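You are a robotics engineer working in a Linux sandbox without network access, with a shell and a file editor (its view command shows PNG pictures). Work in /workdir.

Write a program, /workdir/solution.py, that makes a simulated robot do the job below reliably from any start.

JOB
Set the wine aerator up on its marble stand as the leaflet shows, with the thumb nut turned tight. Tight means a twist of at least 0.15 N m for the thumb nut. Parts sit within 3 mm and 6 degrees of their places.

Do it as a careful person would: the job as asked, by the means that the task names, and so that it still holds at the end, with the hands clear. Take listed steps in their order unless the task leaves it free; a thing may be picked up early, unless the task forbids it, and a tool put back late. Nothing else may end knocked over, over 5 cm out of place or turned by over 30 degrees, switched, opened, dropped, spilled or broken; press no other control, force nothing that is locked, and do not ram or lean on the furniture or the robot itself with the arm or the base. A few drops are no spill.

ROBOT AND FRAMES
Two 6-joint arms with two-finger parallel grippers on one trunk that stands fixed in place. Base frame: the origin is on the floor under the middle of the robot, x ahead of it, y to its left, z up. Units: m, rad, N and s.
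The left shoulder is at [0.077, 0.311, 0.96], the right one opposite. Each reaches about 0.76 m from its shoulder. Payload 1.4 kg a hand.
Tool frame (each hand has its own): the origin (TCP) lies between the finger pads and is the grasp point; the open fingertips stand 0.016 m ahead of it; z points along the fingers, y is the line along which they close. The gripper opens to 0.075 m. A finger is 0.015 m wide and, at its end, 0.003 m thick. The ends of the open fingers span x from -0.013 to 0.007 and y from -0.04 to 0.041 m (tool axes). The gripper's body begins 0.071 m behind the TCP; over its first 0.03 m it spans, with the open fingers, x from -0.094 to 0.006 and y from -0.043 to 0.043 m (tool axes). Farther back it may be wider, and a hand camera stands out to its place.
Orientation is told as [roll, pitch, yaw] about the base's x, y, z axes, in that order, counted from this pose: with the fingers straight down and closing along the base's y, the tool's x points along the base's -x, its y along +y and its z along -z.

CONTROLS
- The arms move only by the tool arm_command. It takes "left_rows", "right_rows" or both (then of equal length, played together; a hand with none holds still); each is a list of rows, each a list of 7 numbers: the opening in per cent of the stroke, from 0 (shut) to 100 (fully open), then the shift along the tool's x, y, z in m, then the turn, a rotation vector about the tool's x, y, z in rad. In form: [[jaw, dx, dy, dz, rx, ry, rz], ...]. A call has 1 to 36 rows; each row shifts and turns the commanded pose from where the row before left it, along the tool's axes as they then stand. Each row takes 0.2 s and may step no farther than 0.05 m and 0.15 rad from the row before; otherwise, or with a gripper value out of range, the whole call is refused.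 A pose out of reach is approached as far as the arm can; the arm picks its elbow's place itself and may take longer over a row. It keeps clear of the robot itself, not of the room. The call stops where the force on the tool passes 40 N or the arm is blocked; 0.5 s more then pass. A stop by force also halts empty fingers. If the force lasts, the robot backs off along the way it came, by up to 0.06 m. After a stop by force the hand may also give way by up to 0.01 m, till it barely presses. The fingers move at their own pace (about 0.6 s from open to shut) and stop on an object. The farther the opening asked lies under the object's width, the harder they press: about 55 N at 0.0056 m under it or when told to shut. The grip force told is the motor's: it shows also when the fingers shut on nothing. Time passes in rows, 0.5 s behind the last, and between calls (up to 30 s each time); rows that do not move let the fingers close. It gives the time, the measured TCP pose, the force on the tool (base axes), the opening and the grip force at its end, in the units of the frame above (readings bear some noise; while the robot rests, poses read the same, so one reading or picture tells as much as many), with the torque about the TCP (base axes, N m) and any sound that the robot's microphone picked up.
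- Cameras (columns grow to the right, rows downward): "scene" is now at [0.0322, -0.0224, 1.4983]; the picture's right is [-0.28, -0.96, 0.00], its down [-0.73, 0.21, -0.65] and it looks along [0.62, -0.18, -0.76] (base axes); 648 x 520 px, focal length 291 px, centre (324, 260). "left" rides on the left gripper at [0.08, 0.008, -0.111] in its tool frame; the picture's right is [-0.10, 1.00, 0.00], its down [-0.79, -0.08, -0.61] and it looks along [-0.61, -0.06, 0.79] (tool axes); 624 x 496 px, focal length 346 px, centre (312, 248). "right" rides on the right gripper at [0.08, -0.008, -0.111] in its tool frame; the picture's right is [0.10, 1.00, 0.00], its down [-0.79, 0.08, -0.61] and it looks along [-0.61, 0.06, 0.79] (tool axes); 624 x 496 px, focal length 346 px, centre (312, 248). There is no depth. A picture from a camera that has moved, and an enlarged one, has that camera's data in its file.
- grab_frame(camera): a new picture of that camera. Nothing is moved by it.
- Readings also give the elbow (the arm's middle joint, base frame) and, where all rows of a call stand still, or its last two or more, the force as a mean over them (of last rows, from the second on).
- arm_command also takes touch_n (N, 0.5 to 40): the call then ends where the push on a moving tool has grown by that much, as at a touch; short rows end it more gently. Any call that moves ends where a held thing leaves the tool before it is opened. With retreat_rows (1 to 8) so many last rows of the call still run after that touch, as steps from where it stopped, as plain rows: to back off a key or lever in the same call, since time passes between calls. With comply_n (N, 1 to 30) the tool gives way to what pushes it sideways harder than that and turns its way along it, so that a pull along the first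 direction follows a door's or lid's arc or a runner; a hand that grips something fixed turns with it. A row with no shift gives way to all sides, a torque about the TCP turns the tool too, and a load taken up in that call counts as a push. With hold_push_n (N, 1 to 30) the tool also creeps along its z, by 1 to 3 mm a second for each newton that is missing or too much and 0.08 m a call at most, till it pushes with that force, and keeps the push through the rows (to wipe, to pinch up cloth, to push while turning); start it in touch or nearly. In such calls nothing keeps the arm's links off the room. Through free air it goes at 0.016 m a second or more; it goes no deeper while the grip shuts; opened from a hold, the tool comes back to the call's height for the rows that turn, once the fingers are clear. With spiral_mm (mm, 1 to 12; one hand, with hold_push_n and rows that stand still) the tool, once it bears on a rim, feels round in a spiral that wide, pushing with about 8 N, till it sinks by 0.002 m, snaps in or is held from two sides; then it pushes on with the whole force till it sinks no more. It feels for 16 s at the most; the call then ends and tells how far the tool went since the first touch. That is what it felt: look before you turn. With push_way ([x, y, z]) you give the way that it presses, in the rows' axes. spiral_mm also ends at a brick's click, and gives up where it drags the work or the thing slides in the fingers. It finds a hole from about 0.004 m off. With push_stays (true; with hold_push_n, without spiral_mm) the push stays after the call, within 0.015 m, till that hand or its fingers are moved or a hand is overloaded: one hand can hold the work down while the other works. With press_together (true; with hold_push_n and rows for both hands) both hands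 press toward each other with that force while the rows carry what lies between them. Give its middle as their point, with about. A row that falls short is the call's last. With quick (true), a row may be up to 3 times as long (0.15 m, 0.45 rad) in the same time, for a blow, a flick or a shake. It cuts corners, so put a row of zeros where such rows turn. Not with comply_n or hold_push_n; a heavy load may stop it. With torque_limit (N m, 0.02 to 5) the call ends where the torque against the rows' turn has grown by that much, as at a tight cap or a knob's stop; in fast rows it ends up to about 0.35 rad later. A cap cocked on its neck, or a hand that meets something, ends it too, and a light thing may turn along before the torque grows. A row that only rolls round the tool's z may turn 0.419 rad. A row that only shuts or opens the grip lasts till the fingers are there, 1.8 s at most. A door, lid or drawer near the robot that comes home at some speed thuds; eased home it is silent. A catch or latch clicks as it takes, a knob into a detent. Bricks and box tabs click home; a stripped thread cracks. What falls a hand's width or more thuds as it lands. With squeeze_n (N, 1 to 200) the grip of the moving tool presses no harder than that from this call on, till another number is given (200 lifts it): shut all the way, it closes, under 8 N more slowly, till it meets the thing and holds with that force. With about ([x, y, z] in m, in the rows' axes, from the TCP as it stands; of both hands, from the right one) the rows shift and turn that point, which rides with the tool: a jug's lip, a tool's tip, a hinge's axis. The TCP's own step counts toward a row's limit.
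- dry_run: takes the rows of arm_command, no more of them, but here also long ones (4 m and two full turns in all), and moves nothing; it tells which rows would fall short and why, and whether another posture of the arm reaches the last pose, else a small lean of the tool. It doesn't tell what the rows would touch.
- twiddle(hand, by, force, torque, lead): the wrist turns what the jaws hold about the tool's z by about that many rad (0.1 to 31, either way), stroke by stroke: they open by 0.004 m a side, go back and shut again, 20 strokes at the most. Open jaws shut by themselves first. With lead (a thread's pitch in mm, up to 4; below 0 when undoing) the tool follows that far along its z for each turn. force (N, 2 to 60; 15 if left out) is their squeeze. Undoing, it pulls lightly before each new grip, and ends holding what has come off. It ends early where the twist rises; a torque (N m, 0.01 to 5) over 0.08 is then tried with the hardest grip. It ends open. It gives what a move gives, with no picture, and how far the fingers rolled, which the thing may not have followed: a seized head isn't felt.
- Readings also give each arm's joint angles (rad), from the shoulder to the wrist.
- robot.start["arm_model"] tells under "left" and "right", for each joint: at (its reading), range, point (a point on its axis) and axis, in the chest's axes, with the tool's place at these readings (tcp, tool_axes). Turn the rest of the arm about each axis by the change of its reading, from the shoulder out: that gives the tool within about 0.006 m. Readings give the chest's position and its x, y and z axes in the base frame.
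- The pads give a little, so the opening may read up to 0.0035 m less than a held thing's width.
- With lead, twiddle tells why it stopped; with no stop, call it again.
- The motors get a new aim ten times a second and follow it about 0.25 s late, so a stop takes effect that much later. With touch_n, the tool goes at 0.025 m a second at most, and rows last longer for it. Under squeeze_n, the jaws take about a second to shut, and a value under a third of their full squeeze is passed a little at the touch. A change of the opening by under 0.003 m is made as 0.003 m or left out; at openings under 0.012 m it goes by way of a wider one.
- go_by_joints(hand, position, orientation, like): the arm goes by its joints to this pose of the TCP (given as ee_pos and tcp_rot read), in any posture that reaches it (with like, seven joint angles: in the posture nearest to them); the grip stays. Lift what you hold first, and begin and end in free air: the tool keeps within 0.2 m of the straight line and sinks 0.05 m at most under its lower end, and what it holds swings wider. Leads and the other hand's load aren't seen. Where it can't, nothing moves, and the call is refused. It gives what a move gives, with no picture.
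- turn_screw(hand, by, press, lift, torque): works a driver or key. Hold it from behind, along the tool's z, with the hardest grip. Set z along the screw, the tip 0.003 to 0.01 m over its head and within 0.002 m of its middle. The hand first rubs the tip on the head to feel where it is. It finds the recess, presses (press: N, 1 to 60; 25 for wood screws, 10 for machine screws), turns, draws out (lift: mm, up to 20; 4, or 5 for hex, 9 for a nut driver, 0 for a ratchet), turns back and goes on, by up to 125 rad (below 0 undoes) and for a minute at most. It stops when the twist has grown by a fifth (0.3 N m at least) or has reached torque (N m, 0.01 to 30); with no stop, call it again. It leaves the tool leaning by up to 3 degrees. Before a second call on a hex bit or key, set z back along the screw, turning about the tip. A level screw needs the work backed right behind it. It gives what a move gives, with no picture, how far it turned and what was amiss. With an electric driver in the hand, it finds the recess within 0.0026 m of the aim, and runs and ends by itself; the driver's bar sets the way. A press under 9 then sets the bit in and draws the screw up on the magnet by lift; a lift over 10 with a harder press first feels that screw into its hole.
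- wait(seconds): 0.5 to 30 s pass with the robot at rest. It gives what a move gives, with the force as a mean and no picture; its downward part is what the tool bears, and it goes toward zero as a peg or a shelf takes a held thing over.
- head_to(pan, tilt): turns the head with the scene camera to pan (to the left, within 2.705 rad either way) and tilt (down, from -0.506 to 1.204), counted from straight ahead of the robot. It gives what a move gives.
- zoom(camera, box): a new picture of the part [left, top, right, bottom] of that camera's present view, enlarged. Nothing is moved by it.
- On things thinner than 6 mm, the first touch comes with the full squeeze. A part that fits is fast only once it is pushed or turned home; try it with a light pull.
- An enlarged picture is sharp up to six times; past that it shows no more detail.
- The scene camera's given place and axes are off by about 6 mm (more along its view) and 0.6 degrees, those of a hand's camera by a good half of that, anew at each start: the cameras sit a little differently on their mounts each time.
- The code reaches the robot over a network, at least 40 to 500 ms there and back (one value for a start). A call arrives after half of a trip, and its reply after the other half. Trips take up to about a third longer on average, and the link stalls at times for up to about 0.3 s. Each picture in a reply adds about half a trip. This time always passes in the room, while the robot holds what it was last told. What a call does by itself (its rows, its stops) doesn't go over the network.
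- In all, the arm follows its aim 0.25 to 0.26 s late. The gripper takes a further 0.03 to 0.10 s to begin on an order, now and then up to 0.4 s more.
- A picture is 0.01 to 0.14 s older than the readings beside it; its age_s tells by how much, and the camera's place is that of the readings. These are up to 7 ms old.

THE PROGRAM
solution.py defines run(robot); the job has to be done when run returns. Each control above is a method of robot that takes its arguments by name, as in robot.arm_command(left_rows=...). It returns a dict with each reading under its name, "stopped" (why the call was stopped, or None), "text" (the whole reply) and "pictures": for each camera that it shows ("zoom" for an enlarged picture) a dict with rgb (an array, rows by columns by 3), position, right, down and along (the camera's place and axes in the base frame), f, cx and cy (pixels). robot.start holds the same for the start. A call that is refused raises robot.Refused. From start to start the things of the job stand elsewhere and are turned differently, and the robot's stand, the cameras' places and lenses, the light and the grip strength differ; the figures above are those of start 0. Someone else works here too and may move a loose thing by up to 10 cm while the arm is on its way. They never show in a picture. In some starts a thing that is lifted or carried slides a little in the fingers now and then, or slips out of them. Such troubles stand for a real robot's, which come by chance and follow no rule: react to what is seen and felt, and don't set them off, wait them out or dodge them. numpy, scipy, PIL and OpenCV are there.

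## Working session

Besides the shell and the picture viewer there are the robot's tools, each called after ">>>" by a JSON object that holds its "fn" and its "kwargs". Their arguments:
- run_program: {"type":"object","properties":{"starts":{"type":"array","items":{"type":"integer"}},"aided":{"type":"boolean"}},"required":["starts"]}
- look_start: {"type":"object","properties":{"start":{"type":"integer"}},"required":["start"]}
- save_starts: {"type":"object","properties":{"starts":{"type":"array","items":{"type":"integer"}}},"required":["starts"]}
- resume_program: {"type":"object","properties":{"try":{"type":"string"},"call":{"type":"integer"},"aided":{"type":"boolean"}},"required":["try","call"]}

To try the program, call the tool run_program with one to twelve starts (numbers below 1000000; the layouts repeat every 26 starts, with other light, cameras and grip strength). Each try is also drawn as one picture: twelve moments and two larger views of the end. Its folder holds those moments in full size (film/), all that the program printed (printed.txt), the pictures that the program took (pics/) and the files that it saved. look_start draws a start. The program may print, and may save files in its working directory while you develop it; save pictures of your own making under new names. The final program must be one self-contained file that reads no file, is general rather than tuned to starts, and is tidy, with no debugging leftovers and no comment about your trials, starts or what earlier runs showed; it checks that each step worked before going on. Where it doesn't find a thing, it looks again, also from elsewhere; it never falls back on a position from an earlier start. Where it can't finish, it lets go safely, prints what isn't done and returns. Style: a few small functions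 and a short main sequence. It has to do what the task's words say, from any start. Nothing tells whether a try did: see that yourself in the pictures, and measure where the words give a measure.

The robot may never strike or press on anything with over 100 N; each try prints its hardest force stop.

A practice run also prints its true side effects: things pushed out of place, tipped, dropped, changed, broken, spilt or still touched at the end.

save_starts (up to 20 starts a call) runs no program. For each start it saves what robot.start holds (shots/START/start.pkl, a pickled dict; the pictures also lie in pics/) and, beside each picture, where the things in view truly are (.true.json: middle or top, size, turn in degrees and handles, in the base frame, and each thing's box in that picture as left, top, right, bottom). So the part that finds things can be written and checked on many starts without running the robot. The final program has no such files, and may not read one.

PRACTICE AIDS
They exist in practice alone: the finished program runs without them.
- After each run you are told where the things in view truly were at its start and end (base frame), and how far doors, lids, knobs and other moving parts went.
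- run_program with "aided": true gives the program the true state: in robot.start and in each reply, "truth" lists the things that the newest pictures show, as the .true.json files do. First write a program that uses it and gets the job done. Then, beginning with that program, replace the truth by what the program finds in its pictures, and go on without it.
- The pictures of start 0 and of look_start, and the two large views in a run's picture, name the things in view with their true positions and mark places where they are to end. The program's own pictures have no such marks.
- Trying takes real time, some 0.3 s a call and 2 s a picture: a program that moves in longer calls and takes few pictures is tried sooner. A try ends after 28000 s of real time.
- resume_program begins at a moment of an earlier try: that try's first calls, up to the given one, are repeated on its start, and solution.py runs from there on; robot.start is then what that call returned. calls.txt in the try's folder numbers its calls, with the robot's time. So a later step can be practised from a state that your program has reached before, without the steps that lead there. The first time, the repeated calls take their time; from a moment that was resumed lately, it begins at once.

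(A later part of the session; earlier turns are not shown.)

```bash
cd /workdir && cat arms.py seeing.py
```

```text
from parts import *

JOINTS = [0, 1, 3, 4, 5, 6]
WORK = np.array([0.5, 0, 0.85])


def pointing(yaw, tilt):
    """The tool's rotation with the fingers tilted from straight down toward a compass direction."""
    return turn(np.multiply.outer(yaw, UP)) @ turn(np.multiply.outer(tilt, (0, -1, 0))) @ np.diag([-1., 1, -1])


def angle(axis, a, b):
    """The turn about an axis that leads from direction a to direction b."""
    return np.arctan2(np.cross(a, b) @ axis, (a * b).sum(-1) - (a @ axis) * (b @ axis))


class Arm:
    """An arm's kinematics, for one posture or many: a swivel, three parallel hinges and a two-joint wrist."""

    def __init__(self, start, side):
        model = start['arm_model'][side]
        chest = frame(start['chest position'], np.transpose(start['chest axes']))
        self.zero, self.limits = np.array(model['at'])[JOINTS], np.array(model['range'])[JOINTS].T
        self.points = carry(chest, model['point'])[JOINTS]
        self.axes = unit(np.array(model['axis'])[JOINTS] @ chest[:3, :3].T)
        self.tool = chest @ frame(model['tcp'], Rotation.from_matrix(np.transpose(model['tool_axes'])).as_matrix())
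        self.wrist = self.points[5] + self.axes[5] * ((self.points[4] - self.points[5]) @ self.axes[5])

    def links(self, q):
        motions = [np.eye(4)]
        for point, axis, change in zip(self.points, self.axes, np.moveaxis(q - self.zero, -1, 0)):
            motions.append(motions[-1] @ about(point, np.multiply.outer(change, axis)))
        return motions[1:]

    def pose(self, q):
        return self.links(q)[-1] @ self.tool

    def jacobian(self, q):
        links = self.links(q)
        axes = np.array([T[:3, :3] @ axis for T, axis in zip(links, self.axes)])
        levers = self.pose(q)[:3, 3] - [carry(T, point) for T, point in zip(links, self.points)]
        return np.c_[np.cross(axes, levers), axes].T

    def solve(self, T):
        """The joint angles for tool poses; a pose that is too far off gets a straight elbow."""
        (swivel, hinge, _, _, nod, roll), (foot, shoulder, elbow, carpus, _, _) = self.axes, self.points
        turned = lambda axis, by: turn(np.multiply.outer(by, axis))
        M = T @ inv(self.tool)
        d1 = angle(swivel, self.wrist - foot, carry(M, self.wrist) - foot)
        M = about(foot, np.multiply.outer(-d1, swivel)) @ M
        way, level = M[..., :3, :3] @ roll, np.cross(hinge, nod)
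        level *= np.sign(level @ roll)
        d5 = angle(nod, roll, level) + np.arcsin(np.clip(way @ np.cross(nod, level), -1, 1))
        pitch = angle(hinge, turned(nod, d5) @ roll, way)
        d6 = angle(roll, nod, inv(turned(hinge, pitch) @ turned(nod, d5)) @ M[..., :3, :3] @ nod)
        reach = carry(M, self.wrist) + turned(hinge, pitch) @ (carpus - self.wrist) - shoulder
        upper, fore = elbow - shoulder, carpus - elbow
        bend = ((reach ** 2).sum(-1) - upper @ upper - fore @ fore) / (2 * norm(upper) * norm(fore))
        d3 = np.arccos(np.clip(bend, -1, 1)) - angle(hinge, upper, fore)
        d2 = angle(hinge, upper + turned(hinge, d3) @ fore, reach)
        q = self.zero + np.stack([d1, d2, d3, pitch - d2 - d3, d5, d6], -1)
        middle = self.limits.mean(0)
        return middle + (q - middle + np.pi) % (2 * np.pi) - np.pi

    def slack(self, q):
        """How far the postures keep from the joints' limits and from a straight elbow."""
        return np.minimum(q - self.limits[0] - [0, 0, .5, 0, 0, 0], self.limits[1] - q).min(-1)


class Mishap(Exception):
    """A step did not go as planned."""


class Thing:
    """A shape at a pose, which may ride on another thing or on a hand."""

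    ROCKS = False

    def __init__(self, name, shape, parent=None, local=None):
        self.name, self.shape, self.parent, self.local = name, shape, parent, local

    @property
    def pose(self):
        return self.local if self.parent is None else self.parent.pose @ self.local

    @property
    def middle(self):
        return carry(self.pose, self.shape.middle)

    @property
    def hull(self):
        return carry(self.pose, self.shape.hull)

    def put(self, pose, parent=None):
        self.parent, self.local = parent, pose if parent is None else inv(parent.pose) @ pose

    def distance(self, points):
        return self.shape.distance(carry(inv(self.pose), points))

    def play(self, shift, twist):
        """How it may have moved by about so much, as far as what it rests on allows."""
        return Play(self.middle, (shift, shift, 0), (0, 0, twist))

    def attitudes(self):
        """The ways in which it may rest."""
        return [np.eye(4)]


class Hand:
    """An arm and its gripper, moved in true poses: a Kalman filter learns how these differ from the readings."""

    ZOOM = 3
    # The expected errors of the six joints and of the arm's place and attitude, and how they drift with travel.
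    ERRORS = np.repeat([0.035, 0.008, 0.012], [6, 3, 3])
    DRIFT = np.repeat([0.004, 0.0005, 0.001], [6, 3, 3])

    def __init__(self, robot, side):
        self.robot, self.side, self.arm = robot, side, Arm(robot.start, side)
        self.errors, self.doubt = np.zeros(12), np.diag(self.ERRORS ** 2)
        self.jaw, self.load, self.calibrated = 100., None, False
        self.read(robot.start)
        self.lens = robot.start['pictures'][side]
        self.told_mount = self.mount = inv(self.reading) @ camera_pose(self.lens)
        self.looked_from = self.q

    def read(self, reply):
        rotation = Rotation.from_euler('xyz', reply[self.side + '_tcp_rot']).as_matrix() @ pointing(0, 0)
        self.reading, self.gap = frame(reply[self.side + '_ee_pos'], rotation), reply[self.side + '_finger_gap']

    @property
    def footing(self):
        return frame(self.errors[6:9]) @ about(WORK, self.errors[9:])

    @property
    def q(self):
        return self.arm.solve(self.reading) + self.errors[:6]

    @property
    def pose(self):
        return self.footing @ self.arm.pose(self.q)

    @property
    def gripper(self):
        return [Thing('gripper', shape, self, frame((0, side * self.gap / 2, 0))) for side, shape in (*FINGERS.items(), (0, PALM))]

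    def joints(self, poses):
        return self.arm.solve(inv(self.footing) @ poses)

    def sway(self):
        """The play that the tool's true pose has now."""
        travel, self.looked_from = min(norm(self.q - self.looked_from), 2), self.q
        self.doubt = self.doubt + np.diag(self.DRIFT ** 2) * (travel + 0.02)
        play = Play(self.pose[:3, 3])
        H = np.c_[self.arm.jacobian(self.q), np.eye(6)]
        H[:3, 9:] = np.cross(np.eye(3), play.pivot - WORK).T
        play.scale = np.linalg.cholesky(H @ self.doubt @ H.T)
        self.gain = self.doubt @ H.T @ inv(play.scale).T
        return play

    def learn(self, play):
        self.errors = self.errors + self.gain @ play.x
        self.doubt = self.doubt - self.gain @ (np.eye(6) - play.doubt) @ self.gain.T

    def balls(self, q, gap, loaded=False):
        """Middles and radii of balls that enclose the arm, in each of many postures."""
        links = [self.footing @ T for T in self.arm.links(q)]
        elbow, carpus = (carry(links[k], self.arm.points[k]) for k in (2, 3))
        forearm = elbow[..., None, :] + np.linspace(0, 1, 5)[:, None] * (carpus - elbow)[..., None, :]
        finger = FINGER_POINTS + [0, gap / 2, 0]
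        load = carry(self.load.local, self.load.shape.hull) if loaded and self.load else np.zeros((0, 3))
        points = np.r_[finger, finger * [1, -1, 1], load]
        middles = np.concatenate([forearm, carry(links[-1] @ self.arm.tool, np.r_[BALLS[:, :3], points])], -2)
        return middles, np.r_[[0.055] * 5, BALLS[:, 3], np.zeros(len(points))]

    def clearances(self, q, gap, obstacles, loaded=False):
        """How far the arm keeps from each obstacle (first axis) in each posture."""
        middles, radii = self.balls(q, gap, loaded)
        return np.array([(thing.distance(middles) - radii).min(-1) for thing in obstacles])

    def distance(self, points):
        middles, radii = self.balls(self.q, self.gap)
        count = 5 + len(BALLS)
        middles, radii = np.r_[middles[:count], [self.pose[:3, 3]]], np.r_[radii[:count], self.gap / 2 + 0.01]
        squares = (points ** 2).sum(-1, keepdims=True) - 2 * points @ middles.T + (middles ** 2).sum(-1)
        return (np.sqrt(squares.clip(0)) - radii).min(-1)

    def command(self, moves, **options):
        """Plays rows of shifts and turns; returns why they were stopped, if so."""
        for k in range(0, len(moves), 36):
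            rows = [[self.jaw, *map(float, move)] for move in moves[k:k + 36]]
            try:
                reply = self.robot.arm_command(**{self.side + '_rows': rows}, **options)
            except self.robot.Refused as refusal:
                raise Mishap(refusal)
            self.read(reply)
            if reply['stopped']:
                return reply['stopped']

    def follow(self, postures, step, **options):
        """Goes through the postures in rows of about the step's length."""
        q = np.r_[[self.q], postures] - self.errors[:6]
        T = self.arm.pose(q)
        moves = inv(T[:-1]) @ T[1:]
        effort = np.r_[0, np.maximum(norm(moves[:, :3, 3], axis=1), norm(rotvec(moves), axis=1) / 4).cumsum()]
        marks = np.linspace(0, effort[-1], 2 + int(effort[-1] / step))
        T = self.arm.pose(np.transpose([np.interp(marks, effort, joint) for joint in q.T]))
        moves = inv(T[:-1]) @ T[1:]
        return self.command(np.c_[moves[:, :3, 3], rotvec(moves)], **options)

    def slide(self, goal, step=0.012, within=0.003, tries=2):
        """Goes in a straight line, and makes up for what the soft joints leave undone."""
        for attempt in range(tries):
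            left = offset(self.pose, goal)
            if norm(left[:3]) < within and norm(left[3:]) < 10 * within:
                break
            postures = self.joints(np.array([moved(self.pose, left * t) for t in np.linspace(.1, 1, 10)]))
            if self.arm.slack(postures[-1]) < -0.03:
                raise Mishap('a pose is out of reach')
            if why := self.follow(postures, step):
                raise Mishap(why)

    def wiggle(self, shift, radius):
        """Shifts the tool in small level circles, which lets a caught part slip into its seat."""
        t = np.linspace(0, 1, 40)[:, None]
        circles = radius * (6 * np.minimum(t, 1 - t)).clip(0, 1) * spin(5 * np.pi * t[:, 0])[:, :3, 0]
        if why := self.follow(self.joints(frame(circles + t * shift) @ self.pose), radius):
            raise Mishap(why)

    def travel(self, goal, obstacles):
        """Goes to a pose along a curve in joint space that is bent away from the obstacles."""
        start, end, t = self.q, self.joints(goal), np.linspace(0, 1, 30)[:, None]
        bends, spread = np.zeros((1, 2, 1, 6)), 0.6
        for attempt in range(8):
            q = start + t * (end - start) + 3 * t * (1 - t) * ((1 - t) * bends[:, 0] + t * bends[:, 1])
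            gaps, slack = self.clearances(q, self.gap, obstacles, True).min(0), self.arm.slack(q)
            wanted = np.minimum(0.03, np.minimum(gaps[0, 0] + .1 * t, gaps[0, -1] + .1 * (1 - t))[:, 0])
            cost = ((wanted - gaps).clip(0).sum(1) * 50 + (min(.05, *slack[0, [0, -1]]) - slack).clip(0).sum(1) * 20
                    + norm(np.diff(q, axis=1), axis=2).sum(1) / 5)
            best = np.argsort(cost)[:5]
            if (gaps[best[0]] >= wanted - 0.003).all() and (attempt == 0 or attempt > 2):
                break
            bends = np.r_[bends[best[:1]], bends[RNG.choice(best, 60)] + RNG.normal(size=(60, 2, 1, 6)) * spread]
            spread *= 0.7
        if (gaps[best[0]] < wanted / 3).any() and gaps[best[0]].min() < min(gaps[0, [0, -1]]):
            raise Mishap('there is no free way')
        if why := self.follow(q[best[0]], 0.03):
            raise Mishap(why)

    def open_to(self, gap):
        """Sets the opening that the fingers take with the next move."""
        self.jaw = float(np.clip(gap / 0.075, 0, 1) * 100)

    def grip(self, gap, **options):
        self.open_to(gap)
        self.command(np.zeros((1, 6)), **options)

    @property
    def rest(self):
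        """A pose beside the trunk, out of the head's view of the work."""
        foot = self.arm.points[0]
        return frame(foot + [0.14, np.sign(foot[1]) * 0.12, 0.1], pointing(np.sign(foot[1]) * 0.4, 0))
from arms import *


class Head:
    """The scene camera; the first fits settle how it sits on its mount."""

    ZOOM, side = 6, 'scene'

    def __init__(self, robot):
        self.robot, self.mount, self.unsure = robot, np.eye(4), 1

    def aim(self, pan, tilt):
        self.robot.head_to(pan=pan, tilt=tilt)
        self.lens = self.robot.grab_frame(camera='scene')['pictures']['scene']
        self.pose = camera_pose(self.lens)

    def sway(self):
        return Play(self.pose[:3, 3], 0.006 * self.unsure, 0.01 * self.unsure)

    def learn(self, play):
        self.mount = inv(self.pose) @ play.motion() @ self.pose @ self.mount


def shoot(eye, points=None, margin=0.):
    """A view from a camera, enlarged round the points if there are any."""
    if points is None:
        picture = eye.robot.grab_frame(camera=eye.side)['pictures'][eye.side]
    else:
        lens = View(eye.lens, eye.pose @ eye.mount)
        u = lens.project((points[:, None] + margin * np.r_[np.eye(3), -np.eye(3)]).reshape(-1, 3)).clip(0, lens.size)
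        half = lens.size / 2 * max((np.ptp(u, axis=0) / lens.size).max(), 1 / eye.ZOOM)
        middle = np.clip((u.min(0) + u.max(0)) / 2, half, lens.size - half)
        picture = eye.robot.zoom(camera=eye.side, box=np.r_[middle - half, middle + half].tolist())['pictures']['zoom']
    if isinstance(eye, Hand):
        eye.reading = camera_pose(picture) @ inv(eye.told_mount)
    return View(picture, eye.pose @ eye.mount)


class Look:
    """A picture, and the poses of the camera and of the things that fit it best."""

    STILL = (0.0005, 0.005)

    def __init__(self, cell, eye, view, doubts):
        self.eye, self.view, self.doubts, self.sway = eye, view, doubts, eye.sway()
        view.plays, self.bodies, plays = [self.sway], {}, {eye: [self.sway]}
        for thing in cell.seen:
            plays[thing] = [*plays.get(thing.parent, []), thing.play(*doubts.get(thing, self.STILL))]
            self.bodies[thing] = Body(thing.shape, thing.pose, *plays[thing])
        self.grippers = {hand: [Body(piece.shape, piece.pose, *plays.get(hand, [])) for piece in hand.gripper]
                         for hand in cell.hands}
        self.scene = [*self.bodies.values(), *sum(self.grippers.values(), [])]

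    def family(self, thing):
        """The bodies of a thing and of all that rides on it."""
        return [body for body in self.bodies.values() if self.bodies[thing].plays[-1] in body.plays]

    def seek(self):
        """Searches for the camera's own pose by all that it sees, then for each thing that is in doubt."""
        if self.sway.scale.any():
            search([self.view], list(self.bodies.values()), self.sway, self.scene)
        for thing, body in self.bodies.items():
            if thing in self.doubts:
                search([self.view], self.family(thing), body.plays[-1], self.scene)

    def fit(self, *more):
        """Fits everything together; gives the things in doubt that the picture does not show."""
        self.found = refine([self.view], [*self.bodies.values(), *more], self.scene)
        return [thing for thing in self.doubts if share([o for o in self.found if o.body in self.family(thing)]) < 0.5]

    def accept(self):
        self.eye.learn(self.sway)
        for thing, body in self.bodies.items():
            if thing in self.doubts:
                thing.put(body.pose, thing.parent)


def examine(cell, eye, doubts, points=None):
    """Measures things, each with its expected shift and turn, and looks more widely if one is not there."""
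    points = np.concatenate([thing.hull for thing in doubts]) if points is None else points
    for scale in (1, 3):
        wider = {thing: np.multiply(doubt, scale) for thing, doubt in doubts.items()}
        look = Look(cell, eye, shoot(eye, points, 0.004 + 10 * max(shift for shift, _ in wider.values())), wider)
        look.seek()
        if not (missed := look.fit()):
            return look.accept()
    raise Mishap(f'the {missed[0].name} is not where it was')


def likelihood(pose):
    """Things mostly stand upright."""
    return 1 - min(0.12, 0.4 * norm(pose[:2, 2]))


def sightings(view, shape, attitudes, spot, half):
    """Scores and poses at which a shape, slid about a spot in each attitude, fits the picture best."""
    step = np.clip(shape.span * 0.03, 0.002, 0.006)
    slides = np.mgrid[-half[0]:half[0]:step, -half[1]:half[1]:step, :1].reshape(3, -1).T @ spot[:3, :3].T
    shifts = (slides @ view.pose[:3, :3]).astype(np.float32)
    tolerance, found = 1.2 * step * view.f / norm((inv(view.pose) @ spot)[:3, 3]), []
    for attitude in attitudes:
        o = Outline(view, Body(shape, spot @ attitude), (), 50, False)
        points = carry(inv(view.pose), o.points).astype(np.float32) + shifts[:, None]
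        score = o.score(view.centre.astype(np.float32) + view.f * points[..., :2] / points[..., 2:], tolerance)
        for _ in range(3):
            k = score.argmax()
            found.append((score[k] / (o.weight.sum() + 1e-6) * likelihood(attitude), view, frame(slides[k]) @ spot @ attitude))
            score[norm(slides - slides[k], axis=1) < 0.025] = 0
    return found


def best_fit(thing, found, others, count=7):
    """Fits the most promising sightings; gives the best share of edges, less if mostly hidden, and its pose."""
    tried, best = [], (0, None)
    for _, view, pose in sorted(found, key=lambda item: -item[0]):
        if any(norm(offset(pose, old) * np.repeat([100, 4], 3)) < 1 for old in tried):
            continue
        tried.append(pose)
        play = Play(carry(pose, thing.shape.middle), (.003, .003, .002 * thing.ROCKS), (.15 * thing.ROCKS, .15 * thing.ROCKS, .06))
        body = Body(thing.shape, pose, play)
        search([view], [body], play, others, 1000)
        if outline := refine([view], [body], others):
            seen = share(outline) * min(1, outline[0].bare / 0.35) * likelihood(body.pose)
            best = max(best, (seen, body.pose), key=lambda item: item[0])
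        if len(tried) == count or best[0] > 0.85:
            break
    return best


def study(cell, hand, part):
    """Finds how a part lies that may lean far or have slid in the fingers, by fitting it from many sides."""
    view, play, found = shoot(hand, part.hull, 0.02), part.play(0.004, 0.35), []
    for play.x in (np.zeros(6), *RNG.normal(size=(40, 6))):
        found.append((0, view, part.spun(play.motion() @ part.pose)))
    seen, pose = best_fit(part, found, [*(thing for thing in cell.seen if thing is not part), *hand.gripper], 20)
    note('study', part.name, seen, pose)  # dev
    if seen < 0.55:
        raise Mishap(f'the {part.name} is not where it was')
    part.put(pose, part.parent)


def note(*a): pass  # dev
```

```bash
cd /workdir && cat cell.py
```

```text
from seeing import *

TABLE_HEIGHT = 0.77
PAD, FINGERTIP = np.array([-0.002, 0, 0.006]), np.array([FINGER_EDGE, 0, 0.016])
YAWS, TILTS = np.radians(np.arange(0, 360, 15)), np.radians([15, 25, 33, 40, 47])
ALL_ROUND = spin(np.radians(np.arange(0, 360, 8)))


def lifted(pose, height):
    return frame(np.multiply.outer(height, UP)) @ pose


def backed(pose, length=0.055):
    return pose @ frame(np.multiply.outer(-length, UP))


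def grasps(yaws, tilts, lows):
    """Tool poses with the pads on the z axis and the fingertips at low heights, by yaw and by kind."""
    yaw, tilt, low = (grid.reshape(len(yaws), -1) for grid in np.meshgrid(yaws, tilts, lows, indexing='ij'))
    R = pointing(yaw, tilt)
    return frame(np.dstack([-(R @ PAD)[..., :2], low - (R @ FINGERTIP)[..., 2]]), R)


class Part(Thing):
    """A part with its place on a base, the heights at which it halts over and in its seat, and its grips (mm and N)."""

    ROCKS = True

    def __init__(self, name, shape, base, place, over, inside, width, lows, squeeze=30):
        super().__init__(name, shape)
        self.base, self.place = base, frame(np.divide(place, 1000))
        self.over, self.inside = np.divide(over, 1000), np.divide(inside, 1000)
        self.width, self.opening, self.squeeze = width / 1000, min(width + 22, 75) / 1000, squeeze
        self.round, self.rise, self.thread = shape is not RING_ARM, max(self.over[0] + 0.011, 0.03), self.inside[-1]
        self.grasps = grasps(YAWS if self.round else YAWS[::6], TILTS, np.divide(lows, 1000))

    @property
    def home(self):
        return self.base.pose @ self.place

    @property
    def mounted(self):
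        return self.parent is self.base

    def play(self, shift, twist):
        if isinstance(self.parent, Hand):
            tool = self.parent.pose
            return Play(tool[:3, 3], shift * np.array([1, .5, 1]), twist * np.array([.3, 1, .3]), tool[:3, :3])
        if self.mounted:
            return Play(self.pose[:3, 3], shift * np.array([.3, .3, 1]), twist)
        return Play(self.middle, shift, twist)

    def attitudes(self):
        middle = self.shape.middle
        if not self.round:
            return ALL_ROUND @ frame(middle * [-1, -1, 0])
        return [np.eye(4), *about(middle, 0.45 * spin(YAWS[::4])[:, :3, 0])]

    def spun(self, pose):
        """A pose, turned about the part's axis to come nearest to its present one if it is round."""
        return pose @ spin(angle(UP, np.eye(3)[0], (inv(pose) @ self.pose)[:3, 0])) if self.round else pose


def block(name, x, y, z, parent=None, turned=np.eye(4)):
    """A box to keep out of, by its bounds in mm."""
    shape = Shape(sweep([(0, 0), (0, 1)], half=(1, 1), sides=4))
    shape.blocks = np.array([[0, np.ptp(x) / 2, np.ptp(y) / 2, 0, *z]]) / 1000
    return Thing(name, shape, parent, turned @ frame((np.mean(x) / 1000, np.mean(y) / 1000, 0)))


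class Cell:
    """The robot's head and hands, and all that is known of the things on the table."""

    def __init__(self, robot):
        self.head, self.hands = Head(robot), [Hand(robot, side) for side in ('left', 'right')]
        self.board, self.stand, self.holder = Thing('board', BOARD), Thing('stand', STAND), Thing('holder', HOLDER)
        self.cup = Part('drip cup', CUP, self.stand, (25, 0, 20), [9], [0], 57, [7.5])
        self.ring_arm = Part('ring arm', RING_ARM, self.stand, (-50, 0, 190), [35, 23], [13, 0], 26, [3.5, 10.5], 50)
        self.nut = Part('thumb nut', NUT, self.stand, (-50, 0, 210), [15], [7], 28, [4, 7])
        self.aerator = Part('aerator', AERATOR, self.ring_arm, (75, 0, -52), [64, 24], [11, 0], 52.6, [66])
        self.sieve = Part('sieve', SIEVE, self.aerator, (0, 0, 86), [18], [8, 0], 53, [15.5])
        self.parts = [self.cup, self.ring_arm, self.nut, self.aerator, self.sieve]
        self.threaded = self.tight = False
        self.room = [block('table', (-900, 900), (-900, 900), (-500, -9), self.board),
                     block('leaflet', (-900, 900), (0, 900), (-100, 600), self.board,
                           frame((0, 0.105, -0.009), turn((-0.62, 0, 0)))),
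                     block('trunk', (-300, 160), (-220, 220), (0, 900))]

    @property
    def seen(self):
        return [thing for thing in (self.board, self.stand, self.holder, *self.parts) if thing.local is not None]

    def other(self, hand):
        return self.hands[hand is self.hands[0]]

    def obstacles(self, hand, *but):
        return [thing for thing in (*self.seen, *self.room, self.other(hand))
                if thing is not hand.load and thing not in but]


# ---------------------------------------------------------------- finding things

def waiting_pose(cell, hand):
    """Where a hand is out of the head's view of the work: beside the trunk, or with a load over the board's end."""
    if not hand.load:
        return hand.rest
    ends = cell.board.pose @ frame([(x, 0, 0.12) for x in (-0.27, 0.27)])
    poses = ends[np.argmin(norm(ends[:, :3, 3] - hand.rest[:3, 3], axis=1))] @ spin(YAWS) @ inv(hand.load.local)
    q = hand.joints(poses)
    room = hand.clearances(q, hand.gap, cell.obstacles(hand), True).min(0).clip(None, 0.03)
    return poses[np.argmax(100 * room + 10 * hand.arm.slack(q).clip(None, 0.3) - abs(q[:, 4] - np.pi / 2))]


def park(cell):
    for hand in cell.hands:
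        if norm(offset(hand.pose, goal := waiting_pose(cell, hand))) > 0.1:
            unknown = [block('work', (380, 900), (-900, 900), (0, 1050)), cell.other(hand)]
            hand.travel(goal, unknown if cell.board.local is None else cell.obstacles(hand))


def region(spot, half, height):
    return carry(spot, [(x * half[0], y * half[1], z) for x in (-1, 1) for y in (-1, 1) for z in (0, height)])


def find_stand(cell):
    spot = frame((0.47, 0, TABLE_HEIGHT))
    view = shoot(cell.head, region(spot, (.25, .35), .03))
    seen, pose = best_fit(cell.stand, sightings(view, STAND, ALL_ROUND, spot, (.22, .3)), [])
    note('found stand', seen, pose)  # dev
    if seen < 0.5:
        raise Mishap('the stand is not to be seen')
    cell.stand.put(pose)
    examine(cell, cell.head, {cell.stand: (0.003, 0.03)})


def survey(cell):
    """Finds the stand and the board under it, and sets the head's camera by them."""
    cell.head.aim(0., 0.95)
    find_stand(cell)
    spot, yaws = frame(cell.stand.pose[:3, 3]), spin(np.radians(np.arange(-180, 0, 2)))
    view = shoot(cell.head, region(spot, (.25, .3), 0))
    seen, pose = best_fit(cell.board, sightings(view, BOARD, yaws, spot, (.15, .15)), [cell.stand])
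    note('found board', seen, pose)  # dev
    if seen < 0.5:
        raise Mishap('the board is not to be seen')
    cell.board.put(pose)
    examine(cell, cell.head, {cell.board: (0.003, 0.01), cell.stand: (0.003, 0.02)})
    cell.head.unsure = 0


def in_the_open(cell, thing, view, found):
    """Those sightings of a thing in a view that lie neither in nor wholly behind another one."""
    poses, others = np.array([pose for *_, pose in found]), [other for other in cell.seen if other is not cell.board]
    inside = np.min([other.distance(carry(poses, thing.shape.middle)) for other in others], 0) < 0.002
    points = carry(poses, thing.shape.points[::len(thing.shape.points) // 12])
    behind = hidden(view, points.reshape(-1, 3), others).reshape(len(poses), -1).mean(1) > 0.7
    return [f for f, covered in zip(found, inside | behind) if not covered]


def find_things(cell, things):
    """Searches the board and the table round it in enlarged pictures, and takes the surest finds first."""
    spots = [cell.board.pose @ frame((x, -0.03, 0)) for x in (-.285, -.095, .095, .285)]
    views = [shoot(cell.head, region(spot, (.135, .16), .04)) for spot in spots]
    found = {thing: {view: sightings(view, thing.shape, thing.attitudes(), spot, (.1, .15)) for view, spot in zip(views, spots)}
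             for thing in things}
    for thing in things:
        thing.parent = thing.local = None
    while found:
        fits = {thing: best_fit(thing, [f for item in found[thing].items() for f in in_the_open(cell, thing, *item)], cell.seen)
                for thing in found}
        surest = max(fits, key=lambda thing: (fits[thing][0] > 0.57) * fits[thing][0] * thing.shape.span)
        note('found', surest.name, *fits[surest])  # dev
        if fits[surest][0] <= 0.57:
            return
        surest.put(fits[surest][1])
        del found[surest]


def check_seat(part):
    """Makes sure that a part, as just measured, sits in its place; gives the height at which it stands over it."""
    off = offset(part.spun(part.home), part.pose)
    note('  seat', part.name, off)  # dev
    if norm(off[:2]) > 0.003 or not -0.004 < off[2] < part.thread + 0.004 or norm(off[3:]) > 0.1:
        part.put(part.pose)
        raise Mishap(f'the {part.name} does not sit in its place')
    height = np.clip(off[2], 0, 1.3 * part.thread)
    part.local = lifted(part.place, height) if part.round else frame(part.place[:3, 3], part.local[:3, :3])
    return height


def still_there(cell, thing):
    try:
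        examine(cell, cell.head, {thing: (0.003, 0.03)})
        if thing in cell.parts and thing.mounted:
            check_seat(thing)
    except Mishap:
        return False
    return True


def take_stock(cell):
    """Checks from the head where everything is, and searches for what has gone."""
    park(cell)
    if cell.board.local is None:
        survey(cell)
    if not still_there(cell, cell.stand):
        find_stand(cell)
    if not any(hand.load for hand in cell.hands):
        last = [part for part in cell.parts if part.mounted][-1:]
        loose = [part for part in cell.parts if not part.mounted or part in last and not (part is cell.nut and cell.threaded)]
        if gone := [thing for thing in (cell.holder, *loose) if thing.local is None or not still_there(cell, thing)]:
            find_things(cell, gone)


def calibrate(cell, hand):
    """Shows the stand to a hand's camera, to learn how the arm and the camera differ from what they tell."""
    poses = frame(cell.stand.pose[:3, 3] + 0.19 * UP, pointing(YAWS, np.radians(30)))
    poses[:, :2, 3] -= 0.17 * unit(poses[:, :2, 2])
    q = hand.joints(poses)
    room = hand.clearances(q, hand.gap, cell.obstacles(hand)).min(0).clip(None, 0.05)
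    for k in np.argsort(-room * 20 - hand.arm.slack(q).clip(None, 0.2) * 5 + abs(q[:, 4] - np.pi / 2))[:3]:
        hand.travel(poses[k], cell.obstacles(hand))
        view = shoot(hand)
        look = Look(cell, hand, view, {cell.stand: Look.STILL})
        look.seek()
        look.fit()
        mount, fingers = Play(view.guess[:3, 3], (.0015, .0015, .004), .004, view.guess[:3, :3]), look.grippers[hand][:2]
        view.plays.append(mount)
        search([view], fingers, mount, look.scene)
        if not look.fit(*fingers):
            hand.mount, hand.calibrated = inv(hand.pose) @ mount.motion() @ view.guess, True
            return look.accept()
    raise Mishap('the hand camera does not see the stand')
```

```bash
cd /workdir && cat job.py; cat stub.py harness.py upg.py ed.py tr.sh mis.sh drops.sh
```

```text
from cell import *

TWIST, PITCH = 0.25, 0.00125


# ---------------------------------------------------------------- choosing grasps

def rate(cell, hand, part, poses, rise):
    """The cost of gripping or releasing at tool poses, with a way up, a way back along the fingers and a free view."""
    ways = np.array([poses, backed(poses, .02), backed(poses), lifted(poses, rise / 2), lifted(poses, rise)])
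    q, obstacles = hand.joints(ways), cell.obstacles(hand, part, cell.other(hand))
    slack, cost = hand.arm.slack(q).min(0), np.full(poses.shape[:-2], np.inf)
    near = slack > 0.04
    gaps = hand.clearances(q[:, near], part.opening, obstacles)
    sight = carry(poses[near], np.outer([.3, .45, .6, .75], hand.mount[:3, 3]))
    blind = sum(np.exp(-thing.distance(sight).min(1) / 0.015) for thing in obstacles if thing.ROCKS or thing is cell.holder)
    cost[near] = np.where(gaps.min((0, 1)) > 0.0005, np.exp(-gaps / 0.007).max(1).sum(0) + 0.5 * blind, np.inf)
    return cost + np.exp(-slack / 0.15) + 0.1 * abs(q[0, ..., 4] - np.pi / 2) + 0.1 * abs(q[0, ..., 5])


def rate_grasps(cell, hand, part, pose, spun=False):
    """The cost of each of a part's grasps when it is at a pose; if spun, at its best turn about its axis."""
    cost = rate(cell, hand, part, pose @ part.grasps, part.rise)
    return cost.min(0) + 0 * part.grasps[..., 0, 0] if spun and part.round else cost


def free_spots(cell, part, count=25):
    """Poses in which a part could be set down on the board, clear of the other things."""
    spots = RNG.uniform([-.22, -.07, 0], [.22, .06, 0], (1500, 3))
    spots = frame(spots) @ spin(RNG.uniform(0, 2 * np.pi, len(spots))) @ frame(part.shape.middle * [-1, -1, 0])
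    aboard = (abs(carry(spots, part.shape.hull)[..., :2]) < [.247, .097]).all((1, 2))
    spots = cell.board.pose @ spots[aboard]
    room = [thing.distance(carry(spots, part.shape.hull)).min(1) for thing in cell.seen if thing not in (part, cell.board)]
    return spots[np.min(room, 0) > 0.02][:count]


def plan(cell, part):
    """The best hand and grasp for taking a part to its place, and the spot for a new grasp on the way if it needs one."""
    takes = {hand: rate_grasps(cell, hand, part, part.pose) for hand in cell.hands}
    gives = {hand: rate_grasps(cell, hand, part, part.home, True) for hand in cell.hands}
    options = [(takes[hand] + gives[hand], hand, None) for hand in cell.hands]
    if min(cost.min() for cost, *_ in options) > 5 and part is not cell.aerator:
        for spot in free_spots(cell, part):
            there = {hand: rate_grasps(cell, hand, part, spot) for hand in cell.hands}
            onward = min((there[hand] + gives[hand]).min() for hand in cell.hands)
            options += [(takes[hand] + (there[hand].min(0) if part.round else there[hand]) + onward, hand, spot)
                        for hand in cell.hands]
    cost, hand, spot = min(options, key=lambda option: option[0].min())
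    if not np.isfinite(cost.min()):
        raise Mishap(f'the {part.name} cannot be gripped where it lies')
    note('plan', part.name, hand.side, cost.min(), np.unravel_index(cost.argmin(), cost.shape), spot is not None)  # dev
    return hand, part.grasps.reshape(-1, 4, 4)[cost.argmin()], spot


def best_spin(cell, hand, part, target):
    """The target, turned about its axis so that a held part is best set down at it."""
    targets = target @ spin(YAWS if part.round else YAWS[:1])
    cost = rate(cell, hand, part, targets @ inv(part.local), part.rise)
    if not np.isfinite(cost.min()):
        raise Mishap(f'the {part.name} does not lie well in the hand')
    return targets[cost.argmin()]


def stroke_of(cell, hand):
    """The grasps on the seated nut along the longest clockwise stroke that a hand can make."""
    post = cell.nut.home
    facing = angle(UP, post[:3, 0], post[:3, 3] - hand.arm.points[0])
    kinds = grasps(facing + np.radians(np.arange(70, -71, -5)), np.radians([33, 40, 47, 54]), [0.005])
    fine = (rate(cell, hand, cell.nut, post @ kinds, 0.01) < 2.5) & (hand.arm.slack(hand.joints(post @ kinds)) > 0.2)
    runs = [run for k in range(kinds.shape[1])
            for run in np.split(kinds[:, k], 1 + np.flatnonzero(np.diff(fine[:, k])))[int(~fine[0, k])::2]]
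    return max(runs, key=len, default=[])


# ---------------------------------------------------------------- handling

def approach(cell, hand, part, grasp):
    """Takes a hand, with open fingers, to a little way before a grasp."""
    if norm(offset(cell.other(hand).pose, cell.other(hand).rest)) > 0.1:
        park(cell)
    if not hand.calibrated:
        calibrate(cell, hand)
    hand.open_to(part.opening)
    hand.travel(backed(part.pose @ grasp), cell.obstacles(hand))


def measure(cell, hand, part, shift, twist):
    """Measures a loose or held part with a hand's camera, and with more care if it leans or has moved."""
    with suppress(Mishap):
        examine(cell, hand, {part: (shift, twist)})
        if part is hand.load or likelihood(part.pose) > 0.96:
            return
    study(cell, hand, part)
    examine(cell, hand, {part: (0.002, 0.03)})


def pick(cell, part):
    """Takes a part up; gives the hand, and the spot for a new grasp if it needs one."""
    if part.local is None:
        raise Mishap(f'the {part.name} is not to be seen')
    hand, grasp, spot = plan(cell, part)
    for _ in range(3):
        approach(cell, hand, part, grasp)
        measure(cell, hand, part, 0.007, 0.15)
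        near = norm(offset(hand.pose, backed(part.pose @ grasp)) * np.repeat([30, 3], 3)) < 1
        if near and rate(cell, hand, part, part.pose @ grasp[None], part.rise)[0] < 4:
            break
        hand, grasp, spot = plan(cell, part)
    for length in (0.04, 0.012):
        hand.slide(backed(part.pose @ grasp, length), within=0.002)
    examine(cell, hand, {part: (0.0015, 0.03)})
    hand.slide(part.pose @ grasp, 0.006, 0.001)
    hand.grip(0, squeeze_n=part.squeeze)
    note('gripped', hand.gap)  # dev
    if abs(hand.gap - part.width) > 0.005:
        hand.grip(part.opening)
        raise Mishap(f'the fingers missed the {part.name}')
    part.put(part.pose, hand)
    hand.load = part
    hand.slide(lifted(hand.pose, part.rise), tries=1)
    return hand, spot


def align(cell, hand, part, shift=0.001):
    """Measures the held part against its base; gives the tool pose that has it in its place."""
    doubts = {part.base: (0.0007, 0.01), cell.stand: (shift, 5 * shift), part: (0.001, 0.03)}
    examine(cell, hand, doubts, np.r_[part.hull, carry(part.home, part.shape.hull)])
    goal = part.spun(part.home) @ inv(part.local)
    note('  left', offset(part.pose, goal @ part.local))  # dev
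    return goal


def bring(cell, hand, part):
    """Brings a held part to just over the mouth of its seat; gives the tool pose that has it in its place."""
    hand.travel(lifted(best_spin(cell, hand, part, part.home), part.rise + 0.01) @ inv(part.local), cell.obstacles(hand))
    goal = align(cell, hand, part, 0.003)
    for height in part.over:
        for _ in range(3):
            hand.slide(lifted(goal, height), 0.006, 0, 1)
            goal = align(cell, hand, part)
            left = offset(part.pose, lifted(goal, height) @ part.local)
            if norm(left * [1, 1, .3, .04, .04, .04]) < (0.0012 if height == part.over[-1] else 0.002):
                break
    return goal


def insert(cell, hand, part, goal):
    """Lowers a part into its seat step by step, and wiggles it where it catches."""
    for height in part.inside:
        hand.slide(lifted(goal, height), 0.004, 0, 1)
        for attempt in range(5):
            goal = align(cell, hand, part)
            left = offset(part.pose, lifted(goal, height) @ part.local)[:3]
            if left[2] > -0.0015 - 0.0004 * attempt:
                break
            if attempt == 4:
                raise Mishap(f'the {part.name} does not go in')
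            hand.wiggle((left * [.5, .5, 1]).clip(-0.001, 0.001), 0.002 + 0.001 * attempt)


def release(hand, parent=None):
    part, hand.load = hand.load, None
    part.put(part.pose, parent)
    hand.grip(part.opening)
    hand.slide(backed(hand.pose), tries=1)


def set_down(cell, hand, part, spot):
    target = best_spin(cell, hand, part, spot)
    hand.travel(lifted(target, 0.03) @ inv(part.local), cell.obstacles(hand))
    examine(cell, hand, {part: (0.001, 0.03)})
    hand.slide(part.spun(target) @ inv(part.local), 0.005, 0.002)
    release(hand)


def mount(cell, part):
    hand, spot = (part.parent, None) if part.parent in cell.hands else pick(cell, part)
    measure(cell, hand, part, 0.002, 0.05)
    if spot is not None:
        return set_down(cell, hand, part, spot)
    insert(cell, hand, part, bring(cell, hand, part))
    release(hand, part.base)
    examine(cell, hand, {cell.stand: (0.001, 0.005), part: (0.002, 0.03)}, part.hull)
    check_seat(part)


def watch_nut(cell, hand, shift=0.001):
    """Measures the nut on its stud; gives the way that it has yet to go."""
    examine(cell, hand, {cell.stand: (shift, 5 * shift), cell.ring_arm: (0.0002, 0.01), cell.nut: (0.001, 0.005)},
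            cell.nut.hull)
    return check_seat(cell.nut)


def tighten(cell):
    """Turns the nut down, stroke by stroke, till it has twice stood up to the twist."""
    nut = cell.nut
    hand, stroke = max(((hand, stroke_of(cell, hand)) for hand in cell.hands), key=lambda option: len(option[1]))
    if len(stroke) < 10:
        raise Mishap('the thumb nut is out of reach')
    sink = PITCH * np.arange(len(stroke)) / 72
    approach(cell, hand, nut, stroke[0])
    watch_nut(cell, hand, 0.003)
    hand.slide(backed(nut.pose @ stroke[0], 0.015))
    first, stops = watch_nut(cell, hand), 0
    note('stroke', hand.side, len(stroke), stroke[0])  # dev
    hand.slide(nut.pose @ stroke[0], 0.006)
    for count in range(900 // (len(stroke) - 5)):
        for run_up in stroke[2], stroke[4]:
            hand.follow(hand.joints(nut.pose @ run_up[None]), 0.025)
        hand.grip(0, squeeze_n=200)
        stopped = hand.follow(hand.joints(lifted(nut.pose @ stroke[5:], -2 * sink[1:-4])), 0.025, torque_limit=TWIST)
        hand.grip(nut.width + 0.012)
        height = watch_nut(cell, hand)
        cell.threaded |= height < min(first, nut.thread) - 0.0015
        stops = stops + 1 if stopped and 'torque' in stopped and height < 0.001 else 0
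        if stops == 2:
            cell.tight, cell.ring_arm.local = True, cell.ring_arm.place
            return hand.slide(backed(hand.pose), tries=1)
        reached = np.argmin(norm(rotvec(inv(hand.pose) @ nut.pose @ stroke), axis=1))
        if why := hand.follow(hand.joints(nut.pose @ stroke[reached::-1]), 0.033):
            raise Mishap(why)
        watch_nut(cell, hand)
    raise Mishap('the thumb nut does not get tight')


def withdraw(cell, hand):
    """Takes a hand clear of the work after a mishap, with what it still holds."""
    part = hand.load
    if part and abs(hand.gap - part.width) > 0.008:
        part.parent = part.local = hand.load = None
    if hand.load:
        off = offset(part.home, part.pose)
        if norm(off[:2]) < 0.02 and off[2] < part.rise:
            hand.slide(lifted(hand.pose, part.rise - off[2]), 0.006)
    elif norm(offset(hand.pose, hand.rest)) > 0.1:
        if hand.jaw == 0:
            hand.grip(hand.gap + 0.015)
        for goal in (backed(hand.pose, 0.04), lifted(backed(hand.pose, 0.04), 0.04)):
            if hand.arm.slack(hand.joints(goal)) > 0:
                hand.slide(goal, tries=1)


def undone(cell):
    """The steps that are left, in the leaflet's order."""
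    steps = [(f'place the {part.name}', not part.mounted, partial(mount, cell, part)) for part in cell.parts]
    steps.insert(3, ('tighten the thumb nut', not cell.tight, partial(tighten, cell)))
    return [(words, step) for words, left, step in steps if left]


def run(robot):
    cell, mishaps = Cell(robot), 0
    while mishaps < 8:
        try:
            take_stock(cell)
            checkpoint(cell)  # dev
            if not undone(cell):
                return
            undone(cell)[0][1]()
        except Mishap as mishap:
            print('Trying again:', mishap)
            note('MISHAP', mishap)  # dev
            mishaps += 1
            for hand in cell.hands:
                with suppress(Mishap):
                    withdraw(cell, hand)
    with suppress(Mishap):
        park(cell)
    print('Not done:', ', '.join(words for words, _ in undone(cell)))


def checkpoint(cell): pass  # dev
import sys; sys.path.insert(0,'/workdir')
import job, harness, traceback
def run(robot):
    robot=harness.Rec(robot); harness.install(job,robot)
    try: job.run(robot)
    except Exception: harness.note(traceback.format_exc()); print(traceback.format_exc()[-300:])
"""dev only: logging robot wrapper"""
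import sys,pickle,time,os,numpy as np
try:
    import threadpoolctl; threadpoolctl.threadpool_limits(1)
except Exception: pass
np.set_printoptions(precision=4,suppress=True,linewidth=170)
MINE=('marble aerator stand','drip cup','ring arm','wine aerator','sediment sieve','thumb nut')
class Rec:
    def __init__(s,robot):
        s.r=robot; s.start=robot.start; s.Refused=robot.Refused; s.n=0; s.last=dict(robot.start); s.truth={}; s.t0=time.time()
        s._add('start',{},robot.start)
    def _add(s,n,k,r):
        e={a:b for a,b in r.items() if a!='pictures'}
        e['pictures']={a:{x:y for x,y in p.items() if x!='rgb'} for a,p in r.get('pictures',{}).items()}
        e['call']=n;e['args']=k;e['n']=s.n;e['tag']=''
        s.last.update({a:b for a,b in r.items() if a!='pictures'})
        for t in r.get('truth') or []:
            o=s.truth.get(t['name'])
            if o and t['name'] in MINE and s.n and np.linalg.norm(np.subtract(o['centre'],t['centre']))>0.0035: note('  TRUE',t['name'],o['centre'],'->',t['centre'],'yaw',t['yaw'],'tilt',t['tilt'])
            s.truth[t['name']]=t
        e['state']={a:b for a,b in s.last.items() if a not in('text','arm_model','pictures','truth')}
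        with open('log.pkl','ab') as f: pickle.dump(e,f)
    def __getattr__(s,n):
        if n.startswith('__'): raise AttributeError(n)
        def f(**k):
            r=getattr(s.r,n)(**k); s.n+=1; s._add(n,k,r)
            return r
        return f
    def __reduce__(s): return (type(None),())

import cv2, traceback
LOG=[None]; ROBOT=[None]
def fmt(a):
    if isinstance(a,np.ndarray):
        if a.shape==(4,4): return f"p{(a[:3,3]*1000).round(1)} yaw{np.degrees(np.arctan2(a[1,0],a[0,0])):.1f} tilt{np.degrees(np.arccos(np.clip(a[2,2],-1,1))):.1f}"
        if a.shape==(6,): return f"{(a[:3]*1000).round(1)}mm {np.degrees(a[3:]).round(1)}deg"
    if isinstance(a,(float,np.floating)): return f"{a:.4g}"
    if isinstance(a,tuple): return '('+','.join(fmt(x) for x in a)+')'
    return str(a)
def note(*a):
    r=ROBOT[0]
    with open('trace.txt','a') as f: f.write((f"[{r.n} {r.last.get('time_s',0):.0f}s] " if isinstance(r,Rec) else '')+' '.join(fmt(x) for x in a)+'\n')
def install(job,robot,overlays=True):
    """patch logging into the program's modules"""
    import seeing,viz,arms,cell
    ROBOT[0]=robot; job.note=cell.note=seeing.note=note; os.makedirs('ov',exist_ok=True)
    def checkpoint(c):
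        truth_error(c); save(f'{robot.n}',c); note('   real',round(time.time()-robot.t0),'cpu',round(time.process_time()))
    job.checkpoint=checkpoint
    if hasattr(seeing.Look,'_fit'): return
    seeing.Look._fit=seeing.Look.fit
    init=seeing.Look.__init__
    def snap(s,c,eye,view,doubts):
        with open(f'ov/{getattr(ROBOT[0],"n",0):04d}.pkl','wb') as f:
            Small(f).dump((c,eye,doubts,view.f,view.centre,view.guess,cv2.imencode('.jpg',view.rgb,[1,97])[1].tobytes()))
        init(s,c,eye,view,doubts)
    seeing.Look.__init__=snap
    def fit(s,*more):
        r=s._fit(*more); n=getattr(ROBOT[0],'n',0)
        txt=' '.join(f"{t.name.split()[-1]}{seeing.share([o for o in s.found if o.body in s.family(t)]):.2f}" for t in s.doubts)
        note('    fit',s.eye.side,f'x{s.view.f/s.eye.lens["f"]:.1f}',txt,'sway',s.sway.scale@s.sway.x,'MISSED' if r else '')
        if overlays:
            cv2.imwrite(f'ov/{n:04d}.jpg',viz.overlay(s.view,list(s.bodies.values()),s.scene,text=f'{n} '+txt)[:,:,::-1])
        return r
    seeing.Look.fit=fit
    arms.Hand._command=arms.Hand.command
    def command(s,moves,**k):
        why=s._command(moves,**k); L=ROBOT[0].last
        note('      move',s.side,len(moves),'d',np.sum(moves,0),'F',np.array(L[s.side+'_force']),'T',np.array(L[s.side+'_torque']),'gap',s.gap,why or '')
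        return why
    arms.Hand.command=command
class P(pickle.Pickler):
    def persistent_id(s,o):
        import parts
        if isinstance(o,Rec): return 'robot'
        if isinstance(o,parts.Shape):
            for k,v in vars(parts).items():
                if v is o: return k
class Small(P):
    def persistent_id(s,o):
        if isinstance(o,np.ndarray) and o.size>600: return 'robot'
        return P.persistent_id(s,o)
def load_look(path):
    import geo
    c,eye,doubts,f,centre,guess,jpg=U(open(path,'rb')).load()
    return c,eye,geo.View(dict(rgb=cv2.imdecode(np.frombuffer(jpg,np.uint8),1),f=f,cx=centre[0]+.5,cy=centre[1]+.5),guess),doubts
class U(pickle.Unpickler):
    def persistent_load(s,k):
        import parts
        return ROBOT[0] if k=='robot' else getattr(parts,k)
def save(name,*state):
    with open(f'ck_{name}.pkl','wb') as f: P(f).dump((ROBOT[0].n,state))
    note('CHECKPOINT',name,'call',ROBOT[0].n)
def restore(path):
    n,state=U(open(path,'rb')).load(); ROBOT[0].n=n
    return state
def truth_error(cell):
    import json
    N={'stand':'marble aerator stand','sieve':'sediment sieve','aerator':'wine aerator'}
    T=ROBOT[0].truth; out=[]
    if N['stand'] not in T: return
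    d0=cell.stand.middle-T[N['stand']]['centre']
    for p in cell.parts:
        t=T.get(N.get(p.name,p.name))
        if t and p.local is not None: out.append(f"{p.name.split()[-1]}{((p.middle-t['centre']-d0)*1000).round().astype(int)}")
    note('vs truth: stand',(d0*1000).round(),*out)
def upgrade(cell,robot):
    """dev: copy the state of an old checkpoint into a fresh Cell"""
    import job
    for old,new in zip(cell.parts,fresh(cell,robot).parts):
        for k,v in vars(new).items():
            if k not in('parent','local','base'): setattr(old,k,v)
    for h in cell.hands: h.read(robot.start)
    return cell
def fresh(cell,robot):
    import job,pickle
    class R: start=pickle.load(open('/workdir/shots/0/start.pkl','rb'))
    return job.Cell(R)
def sub(f,*pairs):
    s=open(f).read()
    for a,b in pairs:
        assert s.count(a)==1,(f,a,s.count(a))
        s=s.replace(a,b)
    open(f,'w').write(s)
def cut(f,a,b,new):
    s=open(f).read(); i=s.index(a); j=s.index(b,i) if b else len(s)
    open(f,'w').write(s[:i]+new+s[j:])
#!/bin/bash
# tr.sh run_start from to [m]: compact trace between two call numbers (m = with moves)
f=$(ls -d /workdir/runs/$1)/trace.txt
awk -v a=$2 -v b=$3 '{n=substr($1,2)+0; if(n>=a&&n<=b) print}' $f | { if [ "$4" = m ]; then cat; else grep -v "      move"; fi; } | grep -v "CHECKPOINT\| real " | sed 's/ sway \[0. 0. 0.\]mm \[0. 0. 0.\]deg//; s/  */ /g; s/\[ /[/g; s/ \]/]/g; s/ [0-9]*s\]/]/' | cut -c1-170
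#!/bin/bash
# mis.sh run: mishaps, escalations and stops of each start
for d in /workdir/runs/$1_start*; do echo "== $(basename $d)"; grep "MISHAP\|MISSED\|stopped\|Traceback\|Error" $d/trace.txt | sed 's/sway.*deg//; s/move \(left\|right\).*gap/gap/; s/  */ /g' | cut -c1-${2:-130}; done
#!/bin/bash
# drops.sh run: the true motion at every drop or stop
for d in /workdir/runs/$1_start*; do grep -B3 "move.*\(left the tool\|passed its limit\|blocked\)" $d/trace.txt | grep "TRUE\|stopped" | sed "s/^/$(basename $d | cut -c10-) /; s/  */ /g; s/ d \[.*deg F/ F/; s/; the commanded.*//; s/(the readings.*//" | cut -c1-150; done
```

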